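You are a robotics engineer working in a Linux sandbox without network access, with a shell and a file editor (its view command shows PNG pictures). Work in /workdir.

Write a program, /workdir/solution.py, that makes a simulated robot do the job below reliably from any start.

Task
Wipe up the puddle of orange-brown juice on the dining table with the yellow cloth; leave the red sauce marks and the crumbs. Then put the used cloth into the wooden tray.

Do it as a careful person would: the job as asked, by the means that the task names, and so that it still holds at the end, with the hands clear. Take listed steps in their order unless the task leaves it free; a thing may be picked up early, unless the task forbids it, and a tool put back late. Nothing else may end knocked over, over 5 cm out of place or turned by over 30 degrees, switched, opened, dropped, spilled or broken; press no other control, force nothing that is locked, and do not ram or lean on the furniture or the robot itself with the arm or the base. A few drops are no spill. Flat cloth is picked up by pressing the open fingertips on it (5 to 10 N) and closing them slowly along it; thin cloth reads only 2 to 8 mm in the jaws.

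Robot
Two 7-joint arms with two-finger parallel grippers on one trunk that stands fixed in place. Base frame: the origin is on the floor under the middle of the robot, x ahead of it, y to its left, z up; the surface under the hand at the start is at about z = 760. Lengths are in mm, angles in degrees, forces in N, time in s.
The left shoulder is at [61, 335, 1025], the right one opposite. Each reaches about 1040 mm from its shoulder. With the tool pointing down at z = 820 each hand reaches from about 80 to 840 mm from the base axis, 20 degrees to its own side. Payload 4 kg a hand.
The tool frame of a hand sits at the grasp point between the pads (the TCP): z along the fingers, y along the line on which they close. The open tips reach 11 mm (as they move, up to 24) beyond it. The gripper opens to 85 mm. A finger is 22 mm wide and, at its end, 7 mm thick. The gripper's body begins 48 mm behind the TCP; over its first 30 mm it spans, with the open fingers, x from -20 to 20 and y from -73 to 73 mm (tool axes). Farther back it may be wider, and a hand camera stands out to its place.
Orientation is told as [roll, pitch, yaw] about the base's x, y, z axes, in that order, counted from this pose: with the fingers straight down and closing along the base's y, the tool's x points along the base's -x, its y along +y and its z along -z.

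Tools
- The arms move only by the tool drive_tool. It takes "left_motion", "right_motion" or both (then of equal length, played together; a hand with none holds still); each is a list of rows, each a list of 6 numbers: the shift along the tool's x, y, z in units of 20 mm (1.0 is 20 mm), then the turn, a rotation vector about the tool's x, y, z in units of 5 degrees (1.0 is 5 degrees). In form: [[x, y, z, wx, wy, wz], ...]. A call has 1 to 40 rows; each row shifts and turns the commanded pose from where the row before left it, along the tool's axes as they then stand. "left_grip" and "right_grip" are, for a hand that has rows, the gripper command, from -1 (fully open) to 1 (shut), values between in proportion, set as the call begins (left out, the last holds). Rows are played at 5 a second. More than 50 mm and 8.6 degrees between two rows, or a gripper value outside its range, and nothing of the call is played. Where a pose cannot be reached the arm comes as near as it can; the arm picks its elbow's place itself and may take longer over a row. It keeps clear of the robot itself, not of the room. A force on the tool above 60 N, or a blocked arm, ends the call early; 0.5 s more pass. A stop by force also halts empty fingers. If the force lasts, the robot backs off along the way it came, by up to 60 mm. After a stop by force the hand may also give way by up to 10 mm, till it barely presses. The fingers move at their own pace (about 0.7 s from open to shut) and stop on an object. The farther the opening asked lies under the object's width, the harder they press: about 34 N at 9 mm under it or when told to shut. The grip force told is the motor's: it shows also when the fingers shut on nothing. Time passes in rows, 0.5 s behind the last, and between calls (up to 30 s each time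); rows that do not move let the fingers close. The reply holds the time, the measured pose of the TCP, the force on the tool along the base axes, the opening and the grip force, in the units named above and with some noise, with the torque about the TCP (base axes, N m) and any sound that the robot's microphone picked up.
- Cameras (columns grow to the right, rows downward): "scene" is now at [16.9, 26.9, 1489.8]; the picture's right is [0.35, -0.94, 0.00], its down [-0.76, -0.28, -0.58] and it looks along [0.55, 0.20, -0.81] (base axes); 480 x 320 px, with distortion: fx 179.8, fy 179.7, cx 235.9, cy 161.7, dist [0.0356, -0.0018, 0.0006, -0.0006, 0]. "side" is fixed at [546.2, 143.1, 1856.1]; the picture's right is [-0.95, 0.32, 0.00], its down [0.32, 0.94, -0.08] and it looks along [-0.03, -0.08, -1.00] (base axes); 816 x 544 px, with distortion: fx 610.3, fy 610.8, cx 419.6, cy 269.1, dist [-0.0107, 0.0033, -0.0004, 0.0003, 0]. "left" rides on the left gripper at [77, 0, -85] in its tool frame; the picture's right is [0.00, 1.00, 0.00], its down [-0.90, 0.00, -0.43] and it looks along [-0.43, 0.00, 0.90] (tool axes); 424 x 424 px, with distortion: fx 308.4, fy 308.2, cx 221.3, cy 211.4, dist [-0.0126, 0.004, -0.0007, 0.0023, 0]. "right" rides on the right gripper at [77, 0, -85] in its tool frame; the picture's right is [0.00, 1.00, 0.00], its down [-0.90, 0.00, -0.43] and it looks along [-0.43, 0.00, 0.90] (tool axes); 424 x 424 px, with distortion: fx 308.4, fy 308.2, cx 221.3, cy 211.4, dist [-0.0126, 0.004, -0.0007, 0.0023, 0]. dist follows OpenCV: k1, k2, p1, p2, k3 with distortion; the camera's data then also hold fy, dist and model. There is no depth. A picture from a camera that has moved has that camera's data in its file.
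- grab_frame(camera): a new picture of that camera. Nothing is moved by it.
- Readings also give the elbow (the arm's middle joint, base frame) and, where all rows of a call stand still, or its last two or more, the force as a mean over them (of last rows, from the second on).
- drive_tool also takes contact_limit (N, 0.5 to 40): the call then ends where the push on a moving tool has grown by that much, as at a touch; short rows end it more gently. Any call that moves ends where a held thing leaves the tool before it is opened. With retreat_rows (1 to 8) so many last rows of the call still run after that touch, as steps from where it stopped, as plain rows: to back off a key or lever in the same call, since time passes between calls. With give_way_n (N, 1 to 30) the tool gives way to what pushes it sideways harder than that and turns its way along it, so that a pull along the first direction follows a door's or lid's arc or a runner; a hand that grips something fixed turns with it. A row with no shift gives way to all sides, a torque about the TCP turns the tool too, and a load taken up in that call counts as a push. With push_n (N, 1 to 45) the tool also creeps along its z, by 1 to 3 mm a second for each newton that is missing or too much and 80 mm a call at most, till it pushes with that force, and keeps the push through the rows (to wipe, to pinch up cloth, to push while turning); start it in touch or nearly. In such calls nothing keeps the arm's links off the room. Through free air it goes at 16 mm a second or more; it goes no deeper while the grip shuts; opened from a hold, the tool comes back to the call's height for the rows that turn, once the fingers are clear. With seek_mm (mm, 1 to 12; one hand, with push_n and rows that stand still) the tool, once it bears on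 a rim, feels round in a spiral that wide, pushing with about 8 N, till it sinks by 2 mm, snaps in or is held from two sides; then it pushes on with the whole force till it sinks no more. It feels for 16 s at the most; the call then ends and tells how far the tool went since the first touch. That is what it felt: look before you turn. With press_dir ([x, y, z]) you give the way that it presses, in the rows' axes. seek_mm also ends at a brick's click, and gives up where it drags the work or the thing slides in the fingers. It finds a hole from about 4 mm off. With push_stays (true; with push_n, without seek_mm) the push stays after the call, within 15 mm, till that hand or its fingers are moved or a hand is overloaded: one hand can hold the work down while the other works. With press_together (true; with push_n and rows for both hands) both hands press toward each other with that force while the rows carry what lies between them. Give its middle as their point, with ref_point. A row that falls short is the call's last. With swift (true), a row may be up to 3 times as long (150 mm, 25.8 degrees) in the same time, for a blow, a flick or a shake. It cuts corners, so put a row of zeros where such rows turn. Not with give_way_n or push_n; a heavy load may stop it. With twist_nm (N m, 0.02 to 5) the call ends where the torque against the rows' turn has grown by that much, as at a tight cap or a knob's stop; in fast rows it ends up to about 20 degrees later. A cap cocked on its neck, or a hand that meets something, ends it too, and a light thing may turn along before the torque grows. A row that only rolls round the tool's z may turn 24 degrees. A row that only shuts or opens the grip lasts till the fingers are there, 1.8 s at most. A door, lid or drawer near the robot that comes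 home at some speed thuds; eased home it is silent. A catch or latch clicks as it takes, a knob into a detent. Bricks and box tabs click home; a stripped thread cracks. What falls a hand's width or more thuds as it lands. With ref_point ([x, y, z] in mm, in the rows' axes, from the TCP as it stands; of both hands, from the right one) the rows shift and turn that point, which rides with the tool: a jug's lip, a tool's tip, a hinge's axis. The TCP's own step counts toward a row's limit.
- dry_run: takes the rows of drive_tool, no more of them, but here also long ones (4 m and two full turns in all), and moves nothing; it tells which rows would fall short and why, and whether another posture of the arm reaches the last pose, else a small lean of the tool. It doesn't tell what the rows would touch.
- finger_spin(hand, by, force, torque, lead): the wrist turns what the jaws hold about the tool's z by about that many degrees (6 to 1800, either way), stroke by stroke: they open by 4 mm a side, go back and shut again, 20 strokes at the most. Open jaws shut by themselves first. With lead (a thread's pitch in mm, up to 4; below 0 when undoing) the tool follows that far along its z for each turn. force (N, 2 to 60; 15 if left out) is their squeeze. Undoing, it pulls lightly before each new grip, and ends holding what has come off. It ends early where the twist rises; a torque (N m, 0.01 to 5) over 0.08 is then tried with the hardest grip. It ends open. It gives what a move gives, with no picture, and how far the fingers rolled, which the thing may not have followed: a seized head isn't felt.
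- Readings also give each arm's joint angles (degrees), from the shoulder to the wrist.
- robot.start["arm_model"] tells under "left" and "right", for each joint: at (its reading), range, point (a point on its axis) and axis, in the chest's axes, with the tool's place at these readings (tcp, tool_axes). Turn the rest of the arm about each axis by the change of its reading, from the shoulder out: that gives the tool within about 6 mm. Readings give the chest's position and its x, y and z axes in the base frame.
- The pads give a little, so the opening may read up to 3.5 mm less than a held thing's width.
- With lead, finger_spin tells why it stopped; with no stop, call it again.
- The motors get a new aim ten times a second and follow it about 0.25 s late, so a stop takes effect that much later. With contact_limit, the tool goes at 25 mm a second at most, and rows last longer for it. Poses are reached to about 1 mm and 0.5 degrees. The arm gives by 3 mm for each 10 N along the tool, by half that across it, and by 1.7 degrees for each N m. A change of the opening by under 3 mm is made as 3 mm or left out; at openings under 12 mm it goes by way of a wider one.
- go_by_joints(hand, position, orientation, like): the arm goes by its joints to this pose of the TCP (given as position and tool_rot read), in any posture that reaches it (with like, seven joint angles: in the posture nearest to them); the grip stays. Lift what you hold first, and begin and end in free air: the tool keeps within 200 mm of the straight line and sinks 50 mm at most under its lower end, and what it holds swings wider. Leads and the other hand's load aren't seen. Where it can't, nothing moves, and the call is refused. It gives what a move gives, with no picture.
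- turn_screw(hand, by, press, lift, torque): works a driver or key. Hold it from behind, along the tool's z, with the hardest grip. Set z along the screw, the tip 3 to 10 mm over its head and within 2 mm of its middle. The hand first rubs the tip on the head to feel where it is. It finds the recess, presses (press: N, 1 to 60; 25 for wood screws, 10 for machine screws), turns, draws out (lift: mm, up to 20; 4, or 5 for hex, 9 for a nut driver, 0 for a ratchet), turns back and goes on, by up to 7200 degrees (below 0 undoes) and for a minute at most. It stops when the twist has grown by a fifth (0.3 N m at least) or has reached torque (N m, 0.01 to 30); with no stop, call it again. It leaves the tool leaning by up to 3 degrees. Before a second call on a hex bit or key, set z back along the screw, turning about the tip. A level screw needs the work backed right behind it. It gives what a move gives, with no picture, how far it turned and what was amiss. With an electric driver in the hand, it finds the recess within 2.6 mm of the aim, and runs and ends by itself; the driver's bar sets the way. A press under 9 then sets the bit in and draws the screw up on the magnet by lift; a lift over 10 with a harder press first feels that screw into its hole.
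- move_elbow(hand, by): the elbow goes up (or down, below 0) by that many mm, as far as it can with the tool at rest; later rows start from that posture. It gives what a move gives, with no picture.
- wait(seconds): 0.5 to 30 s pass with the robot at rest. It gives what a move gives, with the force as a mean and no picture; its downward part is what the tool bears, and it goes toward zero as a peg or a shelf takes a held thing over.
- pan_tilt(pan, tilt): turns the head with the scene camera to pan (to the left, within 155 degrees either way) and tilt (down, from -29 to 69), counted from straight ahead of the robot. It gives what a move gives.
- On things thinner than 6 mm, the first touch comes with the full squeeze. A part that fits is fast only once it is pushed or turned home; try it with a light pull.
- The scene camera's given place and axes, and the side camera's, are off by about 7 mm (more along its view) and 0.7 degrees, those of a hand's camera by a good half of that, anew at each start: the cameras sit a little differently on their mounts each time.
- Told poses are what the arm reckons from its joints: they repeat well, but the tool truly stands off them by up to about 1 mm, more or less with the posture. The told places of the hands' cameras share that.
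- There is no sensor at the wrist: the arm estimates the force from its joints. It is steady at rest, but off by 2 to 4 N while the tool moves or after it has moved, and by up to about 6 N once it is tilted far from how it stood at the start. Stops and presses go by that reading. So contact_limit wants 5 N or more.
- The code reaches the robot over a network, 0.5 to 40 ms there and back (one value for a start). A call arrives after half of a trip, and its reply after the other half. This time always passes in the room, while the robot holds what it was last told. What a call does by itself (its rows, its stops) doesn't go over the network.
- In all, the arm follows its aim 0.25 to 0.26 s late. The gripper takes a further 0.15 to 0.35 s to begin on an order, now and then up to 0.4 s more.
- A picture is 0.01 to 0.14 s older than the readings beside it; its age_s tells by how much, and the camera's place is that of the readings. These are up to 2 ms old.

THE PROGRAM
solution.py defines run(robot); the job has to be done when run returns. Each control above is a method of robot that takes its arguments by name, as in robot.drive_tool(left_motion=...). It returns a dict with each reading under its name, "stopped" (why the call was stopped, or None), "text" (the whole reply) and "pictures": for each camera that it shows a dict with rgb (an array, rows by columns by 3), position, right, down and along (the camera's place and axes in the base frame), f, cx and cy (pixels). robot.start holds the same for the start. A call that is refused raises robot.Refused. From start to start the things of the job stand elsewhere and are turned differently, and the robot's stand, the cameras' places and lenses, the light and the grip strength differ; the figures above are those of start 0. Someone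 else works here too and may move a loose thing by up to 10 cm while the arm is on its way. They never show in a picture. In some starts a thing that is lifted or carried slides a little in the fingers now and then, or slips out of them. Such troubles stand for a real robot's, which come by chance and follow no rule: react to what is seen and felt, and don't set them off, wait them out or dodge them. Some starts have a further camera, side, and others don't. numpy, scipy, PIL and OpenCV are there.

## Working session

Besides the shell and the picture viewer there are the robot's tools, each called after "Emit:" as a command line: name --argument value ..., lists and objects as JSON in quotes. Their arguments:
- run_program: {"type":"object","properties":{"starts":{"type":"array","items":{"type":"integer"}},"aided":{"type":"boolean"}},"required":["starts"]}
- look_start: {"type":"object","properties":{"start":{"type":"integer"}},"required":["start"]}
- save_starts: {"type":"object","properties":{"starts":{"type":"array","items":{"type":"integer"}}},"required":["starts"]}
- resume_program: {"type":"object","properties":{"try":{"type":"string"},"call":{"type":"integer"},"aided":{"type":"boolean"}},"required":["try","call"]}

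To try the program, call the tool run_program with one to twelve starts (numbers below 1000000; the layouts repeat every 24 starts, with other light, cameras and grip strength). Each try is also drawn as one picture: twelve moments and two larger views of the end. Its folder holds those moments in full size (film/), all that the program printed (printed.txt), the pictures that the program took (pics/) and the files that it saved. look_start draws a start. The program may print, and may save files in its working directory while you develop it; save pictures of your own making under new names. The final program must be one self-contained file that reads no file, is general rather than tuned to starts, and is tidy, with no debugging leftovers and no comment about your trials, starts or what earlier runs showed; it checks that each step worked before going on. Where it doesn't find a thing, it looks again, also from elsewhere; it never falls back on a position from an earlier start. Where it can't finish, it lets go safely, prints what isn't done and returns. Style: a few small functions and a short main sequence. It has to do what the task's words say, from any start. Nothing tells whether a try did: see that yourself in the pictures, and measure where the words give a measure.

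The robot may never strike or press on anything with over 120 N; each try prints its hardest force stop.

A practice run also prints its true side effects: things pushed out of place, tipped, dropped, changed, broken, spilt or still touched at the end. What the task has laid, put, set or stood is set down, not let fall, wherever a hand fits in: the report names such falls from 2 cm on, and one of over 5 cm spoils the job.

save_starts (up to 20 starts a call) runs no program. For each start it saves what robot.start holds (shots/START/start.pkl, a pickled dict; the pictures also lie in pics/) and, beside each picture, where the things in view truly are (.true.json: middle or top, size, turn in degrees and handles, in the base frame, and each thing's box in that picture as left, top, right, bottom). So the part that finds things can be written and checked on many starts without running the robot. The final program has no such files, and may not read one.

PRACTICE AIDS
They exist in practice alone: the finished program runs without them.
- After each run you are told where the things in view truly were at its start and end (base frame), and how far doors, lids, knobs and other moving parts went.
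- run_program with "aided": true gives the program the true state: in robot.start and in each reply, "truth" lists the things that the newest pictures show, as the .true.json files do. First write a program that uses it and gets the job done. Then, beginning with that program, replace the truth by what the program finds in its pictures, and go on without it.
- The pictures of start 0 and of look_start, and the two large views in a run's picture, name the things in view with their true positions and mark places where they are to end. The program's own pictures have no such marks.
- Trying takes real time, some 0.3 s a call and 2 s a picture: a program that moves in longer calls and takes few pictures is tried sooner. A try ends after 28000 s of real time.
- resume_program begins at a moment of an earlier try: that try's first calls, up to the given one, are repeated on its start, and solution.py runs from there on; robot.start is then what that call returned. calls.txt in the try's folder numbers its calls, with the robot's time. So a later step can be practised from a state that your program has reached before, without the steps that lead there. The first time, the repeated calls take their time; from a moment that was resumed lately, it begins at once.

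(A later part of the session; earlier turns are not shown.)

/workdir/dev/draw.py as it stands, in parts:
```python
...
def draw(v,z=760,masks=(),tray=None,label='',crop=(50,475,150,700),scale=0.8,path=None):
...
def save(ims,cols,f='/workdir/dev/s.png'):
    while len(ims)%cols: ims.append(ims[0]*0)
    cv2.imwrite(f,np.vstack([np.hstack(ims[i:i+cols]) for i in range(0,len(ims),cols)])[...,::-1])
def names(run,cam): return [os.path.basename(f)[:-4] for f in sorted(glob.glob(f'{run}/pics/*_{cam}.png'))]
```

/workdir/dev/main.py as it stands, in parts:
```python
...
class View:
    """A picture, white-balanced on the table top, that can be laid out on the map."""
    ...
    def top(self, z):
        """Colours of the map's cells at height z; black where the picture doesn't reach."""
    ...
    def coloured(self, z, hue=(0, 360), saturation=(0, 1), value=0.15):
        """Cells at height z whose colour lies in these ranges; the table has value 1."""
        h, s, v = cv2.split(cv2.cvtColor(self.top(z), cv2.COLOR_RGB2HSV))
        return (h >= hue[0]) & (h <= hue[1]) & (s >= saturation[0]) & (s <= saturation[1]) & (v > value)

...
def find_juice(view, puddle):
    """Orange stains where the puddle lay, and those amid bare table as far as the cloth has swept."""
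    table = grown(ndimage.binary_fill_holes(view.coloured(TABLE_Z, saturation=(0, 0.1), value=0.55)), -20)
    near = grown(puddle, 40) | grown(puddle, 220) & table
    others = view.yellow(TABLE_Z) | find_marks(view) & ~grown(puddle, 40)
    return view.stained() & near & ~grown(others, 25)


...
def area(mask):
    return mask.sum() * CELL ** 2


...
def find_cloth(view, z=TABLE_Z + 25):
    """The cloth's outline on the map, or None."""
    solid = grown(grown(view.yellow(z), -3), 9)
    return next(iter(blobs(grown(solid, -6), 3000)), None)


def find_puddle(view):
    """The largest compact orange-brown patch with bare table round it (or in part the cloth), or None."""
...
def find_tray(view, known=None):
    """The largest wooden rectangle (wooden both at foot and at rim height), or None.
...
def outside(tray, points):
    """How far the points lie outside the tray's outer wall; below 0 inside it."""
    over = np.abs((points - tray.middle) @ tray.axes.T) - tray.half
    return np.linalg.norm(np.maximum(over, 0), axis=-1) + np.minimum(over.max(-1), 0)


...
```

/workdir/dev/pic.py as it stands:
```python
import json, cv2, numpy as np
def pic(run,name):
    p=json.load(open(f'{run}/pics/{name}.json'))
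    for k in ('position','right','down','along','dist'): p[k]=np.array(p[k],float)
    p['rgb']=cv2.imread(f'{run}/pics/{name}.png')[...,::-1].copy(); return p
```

Emit:
run_program --starts '[329679,339146,261113,262081,455263,493574,313056,848368,322340,285971,309896,602995]'

```text
start 329679: the program ran to its end; ended at 104 s after 50 calls; force stops 0; side effects: none; picture: runs/012_start329679/film.png
truly, at the start (base frame, mm): wiping cloth middle [733.0, -203.0, 777.0], its own corners [[769.0, -92.0, 761.0], [811.0, -215.0, 761.0], [695.0, -304.0, 761.0], [593.0, -168.0, 761.0]], 30% lying open; wooden tray middle [678.0, 229.0, 791.0], turned -166.0 degrees; sponge middle [630.0, -375.0, 776.0]
truly, at the end (base frame, mm): wiping cloth middle [687.0, 246.0, 789.0], its own corners [[667.0, 251.0, 770.0], [745.0, 300.0, 773.0], [727.0, 237.0, 770.0], [655.0, 214.0, 774.0]], 13% lying open; wooden tray middle [678.0, 229.0, 791.0], turned -166.0 degrees; sponge middle [630.0, -375.0, 776.0]
truly, parts that move: tomato ketchup bottle flip lid turns from 0 (shut) to 150 (open) degrees: -0 at the start, -0 to -0 on the way, -0 at the end; spray trigger turns from 0 (shut) to 20 (open) degrees: -0 at the start, -0 to -0 on the way, -0 at the end
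The juice is wiped up.
The cloth lies in the tray.

start 339146: the program ran to its end; ended at 102 s after 50 calls; force stops 0; side effects: none; picture: runs/012_start339146/film.png
truly, at the start (base frame, mm): wiping cloth middle [783.0, -153.0, 777.0], its own corners [[819.0, -42.0, 761.0], [861.0, -165.0, 761.0], [745.0, -254.0, 761.0], [643.0, -118.0, 761.0]], 30% lying open; wooden tray middle [717.0, 278.0, 791.0], turned -58.0 degrees; sponge middle [680.0, -325.0, 776.0]
truly, at the end (base frame, mm): wiping cloth middle [735.0, 294.0, 789.0], its own corners [[748.0, 304.0, 771.0], [811.0, 289.0, 773.0], [766.0, 311.0, 770.0], [700.0, 257.0, 773.0]], 17% lying open; wooden tray middle [717.0, 278.0, 791.0], turned -58.0 degrees; sponge middle [680.0, -325.0, 776.0]
truly, parts that move: tomato ketchup bottle flip lid turns from 0 (shut) to 150 (open) degrees: -0 at the start, -0 to -0 on the way, -0 at the end; spray trigger turns from 0 (shut) to 20 (open) degrees: -0 at the start, -0 to -0 on the way, -0 at the end
The juice is wiped up.
The cloth lies in the tray.

start 261113: the program ran to its end; ended at 103 s after 50 calls; force stops 0; side effects: none; picture: runs/012_start261113/film.png
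truly, at the start (base frame, mm): wiping cloth middle [733.0, -253.0, 777.0], its own corners [[769.0, -142.0, 761.0], [811.0, -265.0, 761.0], [695.0, -354.0, 761.0], [593.0, -218.0, 761.0]], 30% lying open; wooden tray middle [602.0, 252.0, 791.0], turned -178.0 degrees; sponge middle [630.0, -425.0, 776.0]
truly, at the end (base frame, mm): wiping cloth middle [611.0, 262.0, 790.0], its own corners [[538.0, 312.0, 770.0], [673.0, 330.0, 770.0], [652.0, 260.0, 770.0], [560.0, 222.0, 770.0]], 17% lying open; wooden tray middle [602.0, 252.0, 791.0], turned -178.0 degrees; sponge middle [630.0, -425.0, 776.0]
truly, parts that move: tomato ketchup bottle flip lid turns from 0 (shut) to 150 (open) degrees: -0 at the start, -0 to -0 on the way, -0 at the end; spray trigger turns from 0 (shut) to 20 (open) degrees: -0 at the start, -0 to -0 on the way, -0 at the end
The juice is wiped up.
The cloth lies in the tray.

start 262081: the program ran to its end; ended at 100 s after 50 calls; force stops 0; side effects: none; picture: runs/012_start262081/film.png
truly, at the start (base frame, mm): wiping cloth middle [783.0, -253.0, 777.0], its own corners [[819.0, -142.0, 761.0], [861.0, -265.0, 761.0], [745.0, -354.0, 761.0], [643.0, -218.0, 761.0]], 30% lying open; wooden tray middle [697.0, 181.0, 791.0], turned -175.0 degrees
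truly, at the end (base frame, mm): wiping cloth middle [718.0, 200.0, 789.0], its own corners [[706.0, 181.0, 770.0], [763.0, 265.0, 771.0], [747.0, 207.0, 772.0], [678.0, 173.0, 770.0]], 14% lying open; wooden tray middle [697.0, 181.0, 791.0], turned -175.0 degrees; sponge middle [680.0, -425.0, 776.0]
truly, parts that move: tomato ketchup bottle flip lid turns from 0 (shut) to 150 (open) degrees: -0 at the start, -0 to -0 on the way, -0 at the end; spray trigger turns from 0 (shut) to 20 (open) degrees: -0 at the start, -0 to -0 on the way, -0 at the end
The juice is wiped up.
The cloth lies in the tray.

start 455263: the program ran to its end; ended at 93 s after 50 calls; force stops 0; side effects: none; picture: runs/012_start455263/film.png
truly, at the start (base frame, mm): wiping cloth middle [783.0, -203.0, 777.0], its own corners [[819.0, -92.0, 761.0], [861.0, -215.0, 761.0], [745.0, -303.0, 761.0], [643.0, -168.0, 761.0]], 30% lying open; wooden tray middle [707.0, 129.0, 791.0], turned -178.0 degrees; sponge middle [680.0, -375.0, 776.0]
truly, at the end (base frame, mm): wiping cloth middle [735.0, 147.0, 787.0], its own corners [[707.0, 187.0, 770.0], [814.0, 194.0, 772.0], [770.0, 145.0, 774.0], [686.0, 146.0, 782.0]], 17% lying open; wooden tray middle [707.0, 129.0, 791.0], turned -178.0 degrees; sponge middle [680.0, -375.0, 776.0]
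truly, parts that move: tomato ketchup bottle flip lid turns from 0 (shut) to 150 (open) degrees: -0 at the start, -0 to -0 on the way, -0 at the end
The juice is wiped up.
The cloth lies in the tray.

start 493574: the program ran to its end; ended at 101 s after 50 calls; force stops 0; side effects: none; picture: runs/012_start493574/film.png
truly, at the start (base frame, mm): wiping cloth middle [733.0, -203.0, 777.0], its own corners [[769.0, -92.0, 761.0], [811.0, -215.0, 761.0], [695.0, -304.0, 761.0], [593.0, -168.0, 761.0]], 30% lying open; wooden tray middle [594.0, 185.0, 791.0], turned -110.0 degrees; sponge middle [630.0, -375.0, 776.0]
truly, at the end (base frame, mm): wiping cloth middle [605.0, 191.0, 788.0], its own corners [[546.0, 262.0, 773.0], [705.0, 197.0, 772.0], [620.0, 189.0, 770.0], [546.0, 171.0, 770.0]], 19% lying open; wooden tray middle [594.0, 185.0, 791.0], turned -110.0 degrees; sponge middle [630.0, -375.0, 776.0]
truly, parts that move: tomato ketchup bottle flip lid turns from 0 (shut) to 150 (open) degrees: -0 at the start, -0 to -0 on the way, -0 at the end; spray trigger turns from 0 (shut) to 20 (open) degrees: -0 at the start, -0 to -0 on the way, -0 at the end
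The juice is wiped up.
The cloth lies in the tray.

start 313056: the program ran to its end; ended at 97 s after 50 calls; force stops 0; side effects: none; picture: runs/012_start313056/film.png
truly, at the start (base frame, mm): wiping cloth middle [733.0, -203.0, 777.0], its own corners [[769.0, -92.0, 761.0], [811.0, -215.0, 761.0], [695.0, -304.0, 761.0], [593.0, -168.0, 761.0]], 30% lying open; wooden tray middle [574.0, 178.0, 791.0], turned 148.0 degrees; sponge middle [630.0, -375.0, 776.0]
truly, at the end (base frame, mm): wiping cloth middle [578.0, 189.0, 790.0], its own corners [[558.0, 192.0, 770.0], [636.0, 263.0, 773.0], [608.0, 193.0, 770.0], [521.0, 140.0, 774.0]], 16% lying open; wooden tray middle [574.0, 178.0, 791.0], turned 148.0 degrees; sponge middle [630.0, -375.0, 776.0]
truly, parts that move: tomato ketchup bottle flip lid turns from 0 (shut) to 150 (open) degrees: -0 at the start, -0 to -0 on the way, -0 at the end; spray trigger turns from 0 (shut) to 20 (open) degrees: -0 at the start, -0 to -0 on the way, -0 at the end
The juice is wiped up.
The cloth lies in the tray.

start 848368: the program ran to its end; ended at 97 s after 50 calls; force stops 0; side effects: none; picture: runs/012_start848368/film.png
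truly, at the start (base frame, mm): wiping cloth middle [783.0, -203.0, 777.0], its own corners [[819.0, -92.0, 761.0], [861.0, -215.0, 761.0], [745.0, -303.0, 761.0], [643.0, -168.0, 761.0]], 30% lying open; wooden tray middle [708.0, 100.0, 791.0], turned 9.0 degrees
truly, at the end (base frame, mm): wiping cloth middle [719.0, 129.0, 790.0], its own corners [[657.0, 186.0, 770.0], [794.0, 113.0, 770.0], [751.0, 127.0, 775.0], [677.0, 109.0, 773.0]], 18% lying open; wooden tray middle [708.0, 100.0, 791.0], turned 9.0 degrees; sponge middle [680.0, -375.0, 776.0]
truly, parts that move: tomato ketchup bottle flip lid turns from 0 (shut) to 150 (open) degrees: -0 at the start, -0 to -0 on the way, -0 at the end; spray trigger turns from 0 (shut) to 20 (open) degrees: -0 at the start, -0 to -0 on the way, -0 at the end
The juice is wiped up.
The cloth lies in the tray.

start 322340: the program ran to its end; ended at 97 s after 50 calls; force stops 0; side effects: none; picture: runs/012_start322340/film.png
truly, at the start (base frame, mm): wiping cloth middle [733.0, -203.0, 777.0], its own corners [[769.0, -92.0, 761.0], [811.0, -215.0, 761.0], [695.0, -304.0, 761.0], [593.0, -168.0, 761.0]], 30% lying open; wooden tray middle [574.0, 237.0, 791.0], turned -20.0 degrees; sponge middle [630.0, -375.0, 776.0]
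truly, at the end (base frame, mm): wiping cloth middle [587.0, 256.0, 789.0], its own corners [[561.0, 243.0, 770.0], [680.0, 285.0, 772.0], [624.0, 261.0, 770.0], [541.0, 215.0, 770.0]], 18% lying open; wooden tray middle [574.0, 237.0, 791.0], turned -20.0 degrees; sponge middle [630.0, -375.0, 776.0]
truly, parts that move: tomato ketchup bottle flip lid turns from 0 (shut) to 150 (open) degrees: -0 at the start, -0 to -0 on the way, -0 at the end; spray trigger turns from 0 (shut) to 20 (open) degrees: -0 at the start, -0 to -0 on the way, -0 at the end
The juice is wiped up.
The cloth lies in the tray.

start 285971: the program ran to its end; ended at 97 s after 50 calls; force stops 0; side effects: none; picture: runs/012_start285971/film.png
truly, at the start (base frame, mm): wiping cloth middle [733.0, -153.0, 777.0], its own corners [[769.0, -42.0, 761.0], [811.0, -165.0, 761.0], [695.0, -254.0, 761.0], [593.0, -118.0, 761.0]], 30% lying open; wooden tray middle [769.0, 294.0, 791.0], turned 100.0 degrees; sponge middle [630.0, -325.0, 776.0]
truly, at the end (base frame, mm): wiping cloth middle [797.0, 225.0, 788.0], its own corners [[793.0, 234.0, 777.0], [882.0, 239.0, 772.0], [828.0, 188.0, 770.0], [777.0, 248.0, 770.0]], 16% lying open; wooden tray middle [769.0, 294.0, 791.0], turned 100.0 degrees; sponge middle [630.0, -325.0, 776.0]
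truly, parts that move: tomato ketchup bottle flip lid turns from 0 (shut) to 150 (open) degrees: -0 at the start, -0 to -0 on the way, -0 at the end; spray trigger turns from 0 (shut) to 20 (open) degrees: -0 at the start, -0 to -0 on the way, -0 at the end
The juice is wiped up.
The cloth lies in the tray.

start 309896: the program ran to its end; ended at 97 s after 50 calls; force stops 0; side effects: none; picture: runs/012_start309896/film.png
truly, at the start (base frame, mm): wiping cloth middle [733.0, -203.0, 777.0], its own corners [[769.0, -92.0, 761.0], [811.0, -215.0, 761.0], [695.0, -304.0, 761.0], [593.0, -168.0, 761.0]], 30% lying open; wooden tray middle [668.0, 230.0, 791.0], turned 135.0 degrees; sponge middle [630.0, -375.0, 776.0]
truly, at the end (base frame, mm): wiping cloth middle [677.0, 240.0, 790.0], its own corners [[690.0, 241.0, 770.0], [750.0, 274.0, 770.0], [722.0, 259.0, 770.0], [634.0, 211.0, 772.0]], 16% lying open; wooden tray middle [668.0, 230.0, 791.0], turned 135.0 degrees; sponge middle [630.0, -375.0, 776.0]
truly, parts that move: tomato ketchup bottle flip lid turns from 0 (shut) to 150 (open) degrees: -0 at the start, -0 to -0 on the way, -0 at the end; spray trigger turns from 0 (shut) to 20 (open) degrees: -0 at the start, -0 to -0 on the way, -0 at the end
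The juice is wiped up.
The cloth lies in the tray.

start 602995: the program ran to its end; ended at 97 s after 50 calls; force stops 0; side effects: none; picture: runs/012_start602995/film.png
truly, at the start (base frame, mm): wiping cloth middle [783.0, -153.0, 777.0], its own corners [[819.0, -42.0, 761.0], [861.0, -165.0, 761.0], [745.0, -254.0, 761.0], [643.0, -118.0, 761.0]], 30% lying open; wooden tray middle [607.0, 197.0, 791.0], turned -180.0 degrees
truly, at the end (base frame, mm): wiping cloth middle [629.0, 203.0, 788.0], its own corners [[613.0, 201.0, 770.0], [709.0, 207.0, 770.0], [635.0, 210.0, 770.0], [582.0, 185.0, 770.0]], 17% lying open; wooden tray middle [607.0, 197.0, 791.0], turned -180.0 degrees; sponge middle [680.0, -325.0, 776.0]
truly, parts that move: tomato ketchup bottle flip lid turns from 0 (shut) to 150 (open) degrees: -0 at the start, -0 to -0 on the way, -0 at the end; spray trigger turns from 0 (shut) to 20 (open) degrees: -0 at the start, -0 to -0 on the way, -0 at the end
The juice is wiped up.
The cloth lies in the tray.
```

```bash
cd /workdir && ls runs/012_start602995 runs/012_start602995/film && cat > dev/t13.py <<'E'
import sys; sys.path.insert(0,'/workdir/dev')
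from draw import *
A,B=[],[]
for run in sorted(glob.glob('runs/01[12]_*')):
    s=run.split('start')[1]; puddle=M.find_puddle(M.View(pic(run,names(run,'right')[1]))); L=names(run,'left'); tray=M.find_tray(M.View(pic(run,L[1])))
    close=[n for n in L[1:] if pic(run,n)['position'][1]<300]; i,j=np.argwhere(puddle).mean(0).astype(int); off=M.outside(tray,M.GRID)>30
    vs=[M.View(pic(run,n)) for n in (close[0],close[-1])]
    A.append(np.hstack([draw(v,760,[],None,t,crop=(i-65,i+65,j-65,j+65),scale=1.35) for v,t in zip(vs,(s,'after'))]))
    a,b=M.View(pic(run,L[1])),M.View(pic(run,L[-1]))
    red=lambda v:(v.coloured(760,(0,10),(0.3,1),0.1)|v.coloured(760,(340,360),(0.3,1),0.1))
    zone=(np.abs(M.GRID-[700,150])<[330,450]).all(-1)&(M.outside(tray,M.GRID)>60)&(a.top(760).sum(-1)>0)&(b.top(760).sum(-1)>0)
    c=M.find_cloth(b,M.RIM_Z)
    print(s,'juice',[int(M.area(M.find_juice(v,puddle)&off)) for v in vs],'red',int(M.area(red(a)&zone)),int(M.area(red(b)&zone)),'cloth inside by',round(-M.outside(tray,M.GRID)[c].max()))
    B.append(np.hstack([cv2.resize(np.clip(v.rgb*140,0,255).astype('u1'),(250,250),interpolation=cv2.INTER_AREA) for v in (a,b)]))
save(A,4,'/workdir/dev/s.png'); save(B,4,'/workdir/dev/s2.png')
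E
python3 dev/t13.py; md5sum solution.py dev/main.py
```

```text
runs/012_start602995:
calls.txt
film
film.png
pics
printed.txt
solution.py

runs/012_start602995/film:
00_0s.png
01_12s.png
02_19s.png
03_33s.png
04_33s.png
05_46s.png
06_55s.png
07_70s.png
08_70s.png
09_82s.png
10_89s.png
11_97s.png
113397 juice [4700, 0] red 5956 5816 cloth inside by 38
199518 juice [4776, 0] red 6220 5928 cloth inside by 83
208227 juice [4392, 0] red 3424 3408 cloth inside by 56
218514 juice [4692, 0] red 3672 3632 cloth inside by 69
251265 juice [4440, 0] red 5944 5940 cloth inside by 70
286630 juice [4680, 0] red 4996 5108 cloth inside by 77
3047 juice [4788, 0] red 3440 3384 cloth inside by 76
612781 juice [4536, 0] red 3540 3284 cloth inside by 60
699900 juice [4756, 0] red 3420 3636 cloth inside by 47
8597 juice [4488, 0] red 5756 5572 cloth inside by 66
971404 juice [4520, 0] red 6160 6004 cloth inside by 46
972154 juice [4524, 0] red 4528 4556 cloth inside by 71
261113 juice [4584, 0] red 6400 6220 cloth inside by 54
262081 juice [4584, 0] red 5440 5452 cloth inside by 51
285971 juice [4540, 0] red 1568 1380 cloth inside by 76
309896 juice [4576, 0] red 4648 4504 cloth inside by 58
313056 juice [4700, 0] red 6184 6424 cloth inside by 44
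322340 juice [4484, 0] red 5084 5324 cloth inside by 48
329679 juice [4572, 0] red 4400 4548 cloth inside by 66
339146 juice [4604, 0] red 3100 3356 cloth inside by 48
455263 juice [4772, 0] red 2896 2960 cloth inside by 37
493574 juice [4656, 0] red 5644 5924 cloth inside by 69
602995 juice [4752, 0] red 5392 5240 cloth inside by 56
848368 juice [4632, 0] red 4032 3888 cloth inside by 7
2fef7bafe0fabd60a9ebc4de8ed934f7  solution.py
2fef7bafe0fabd60a9ebc4de8ed934f7  dev/main.py
```

View /workdir/dev/s.png

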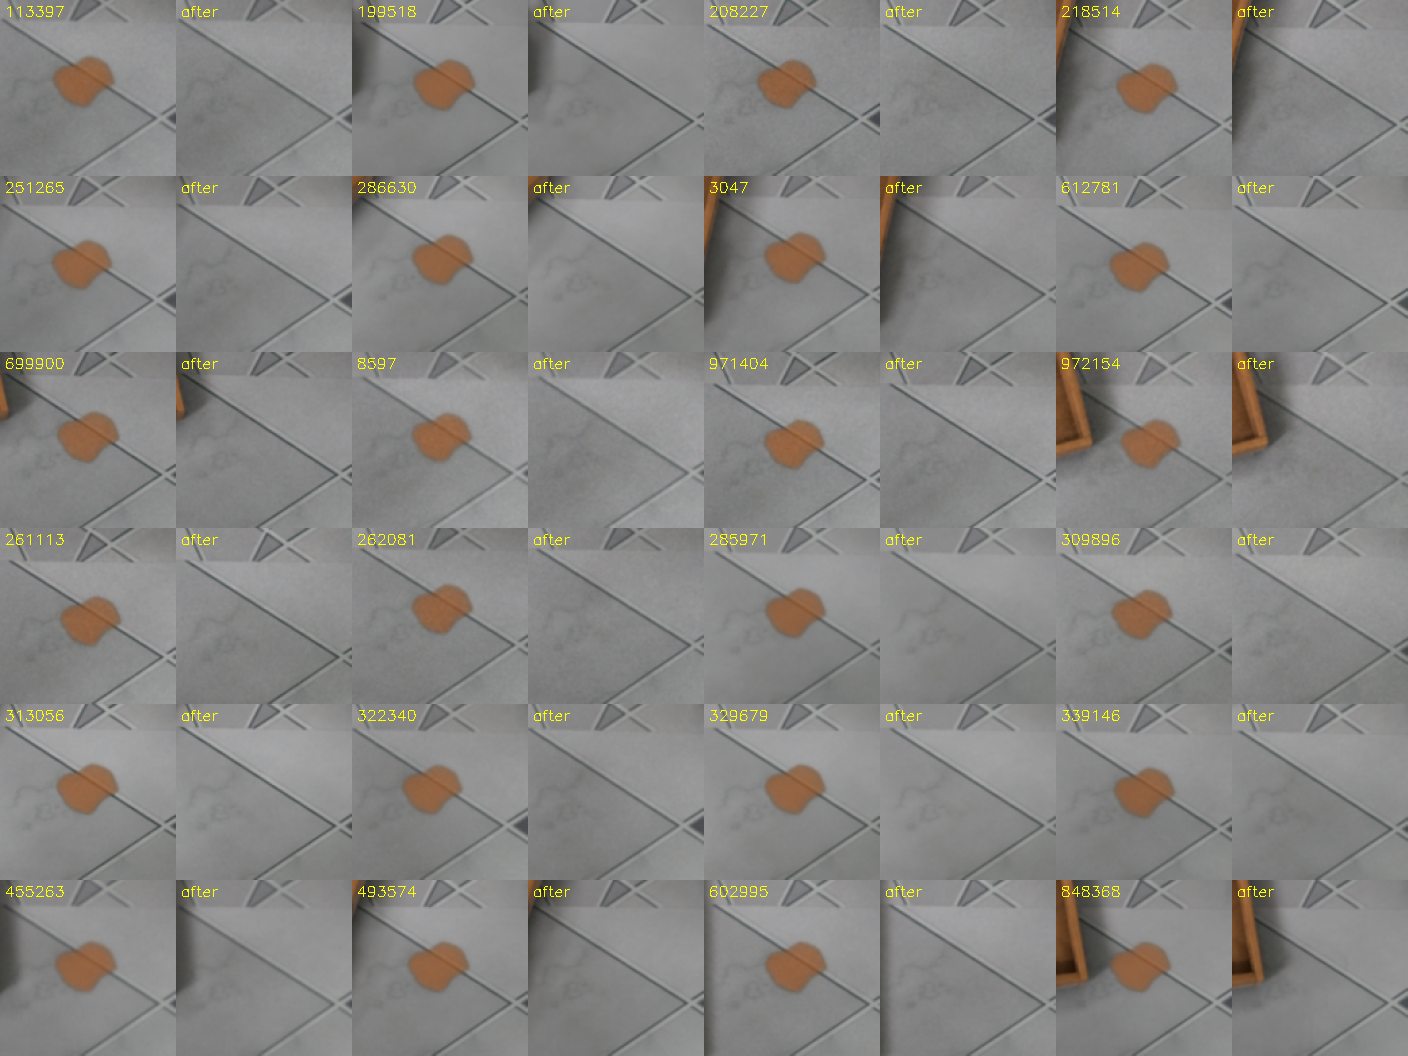

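View /workdir/dev/s2.png

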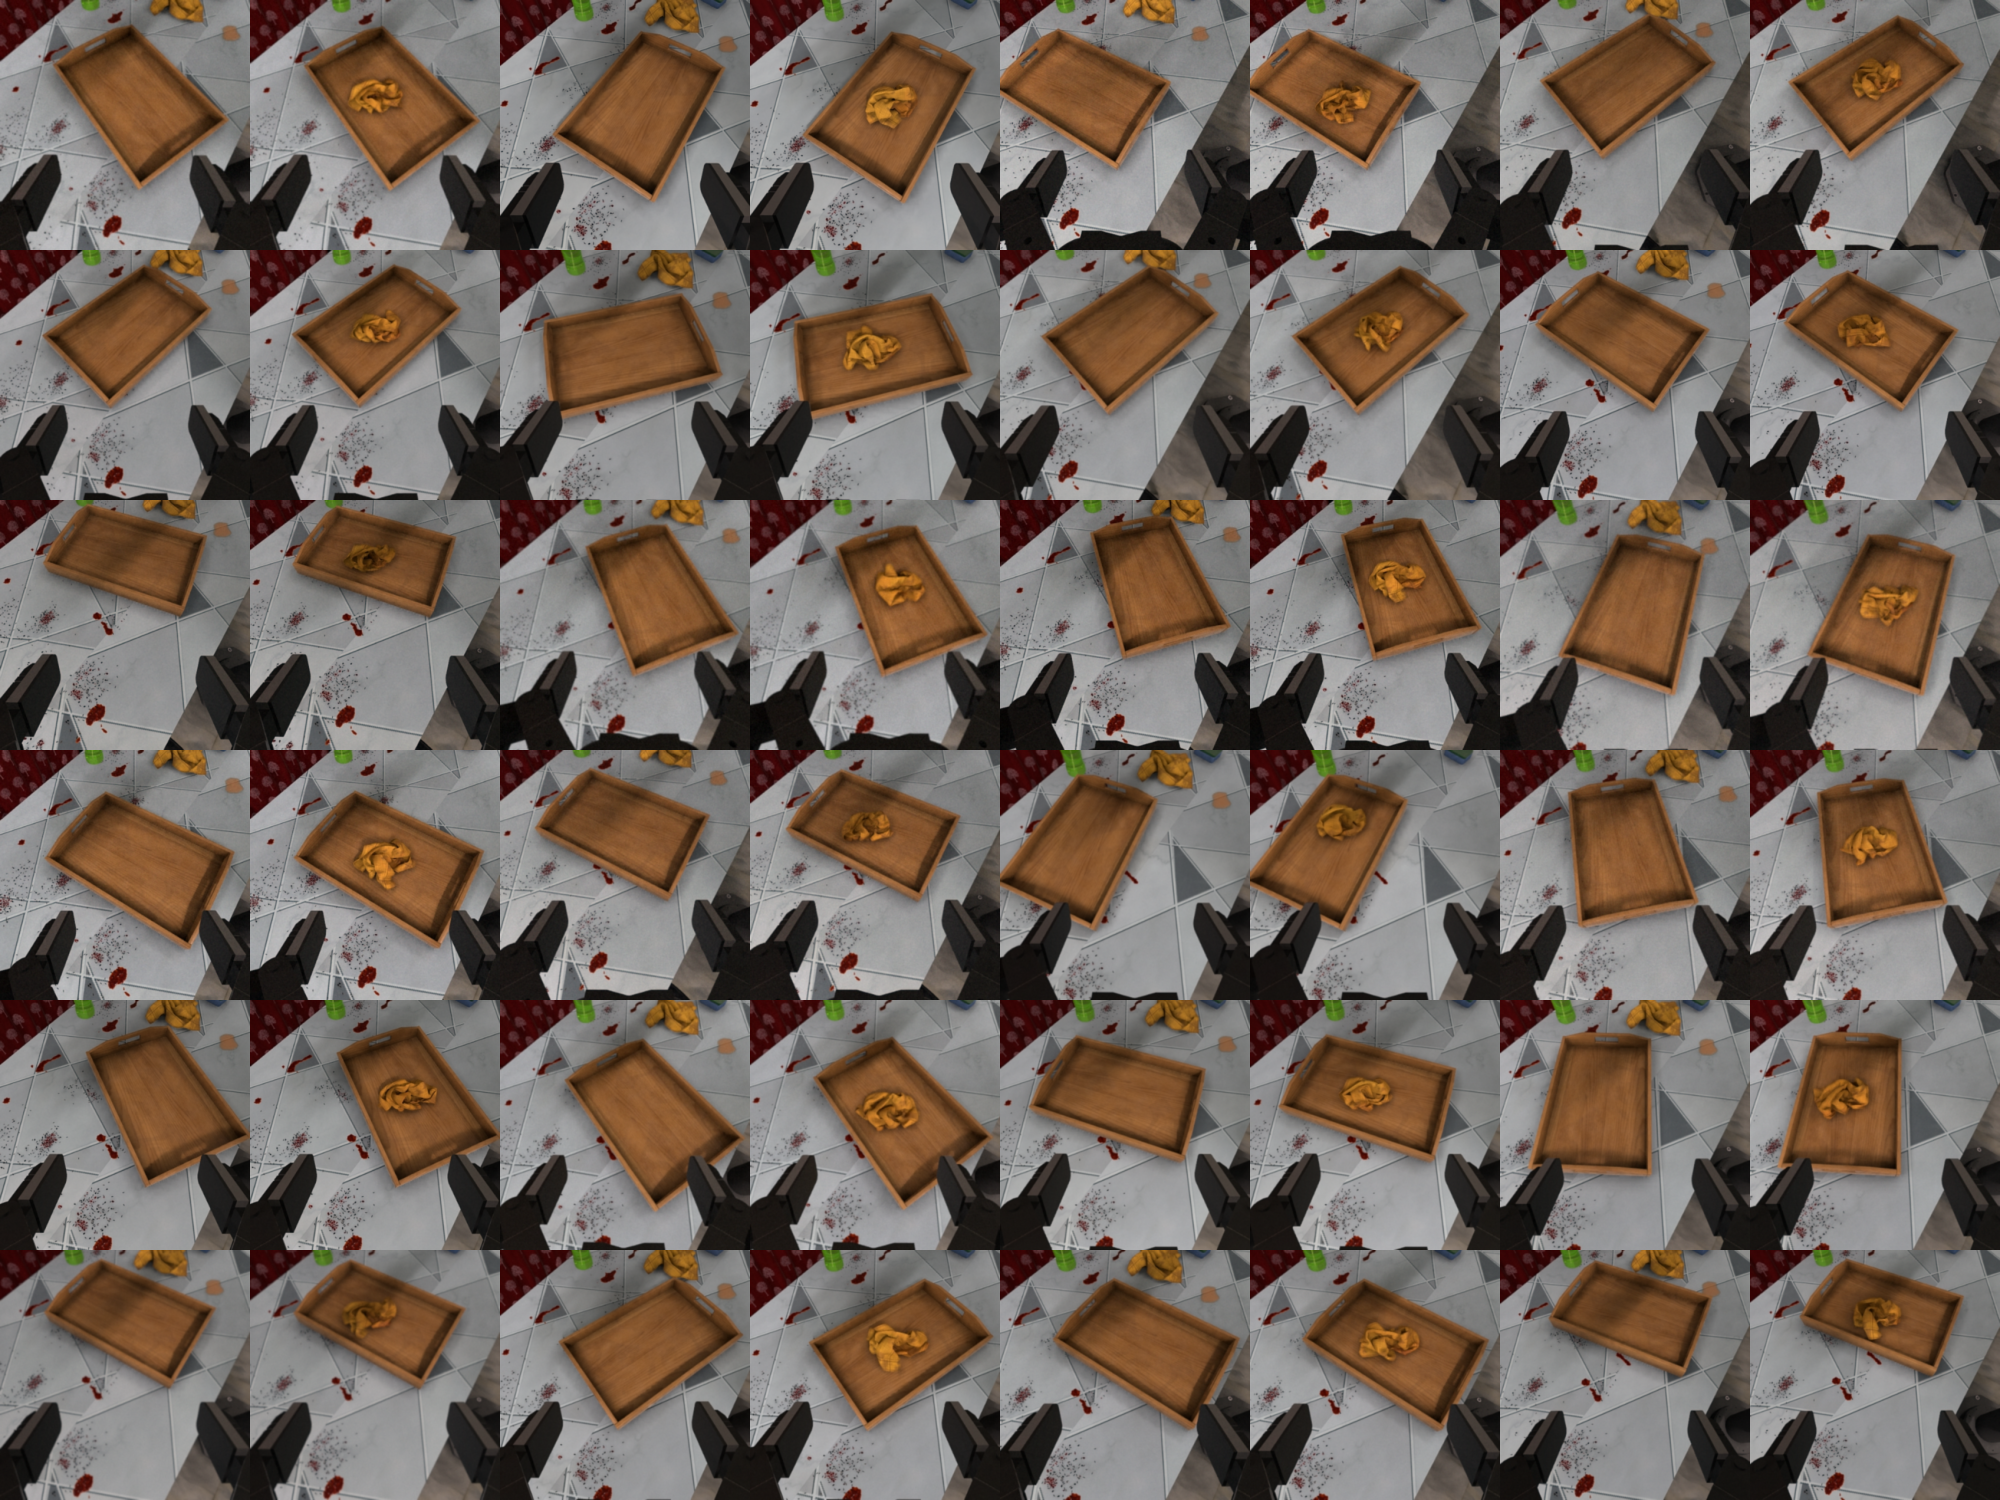

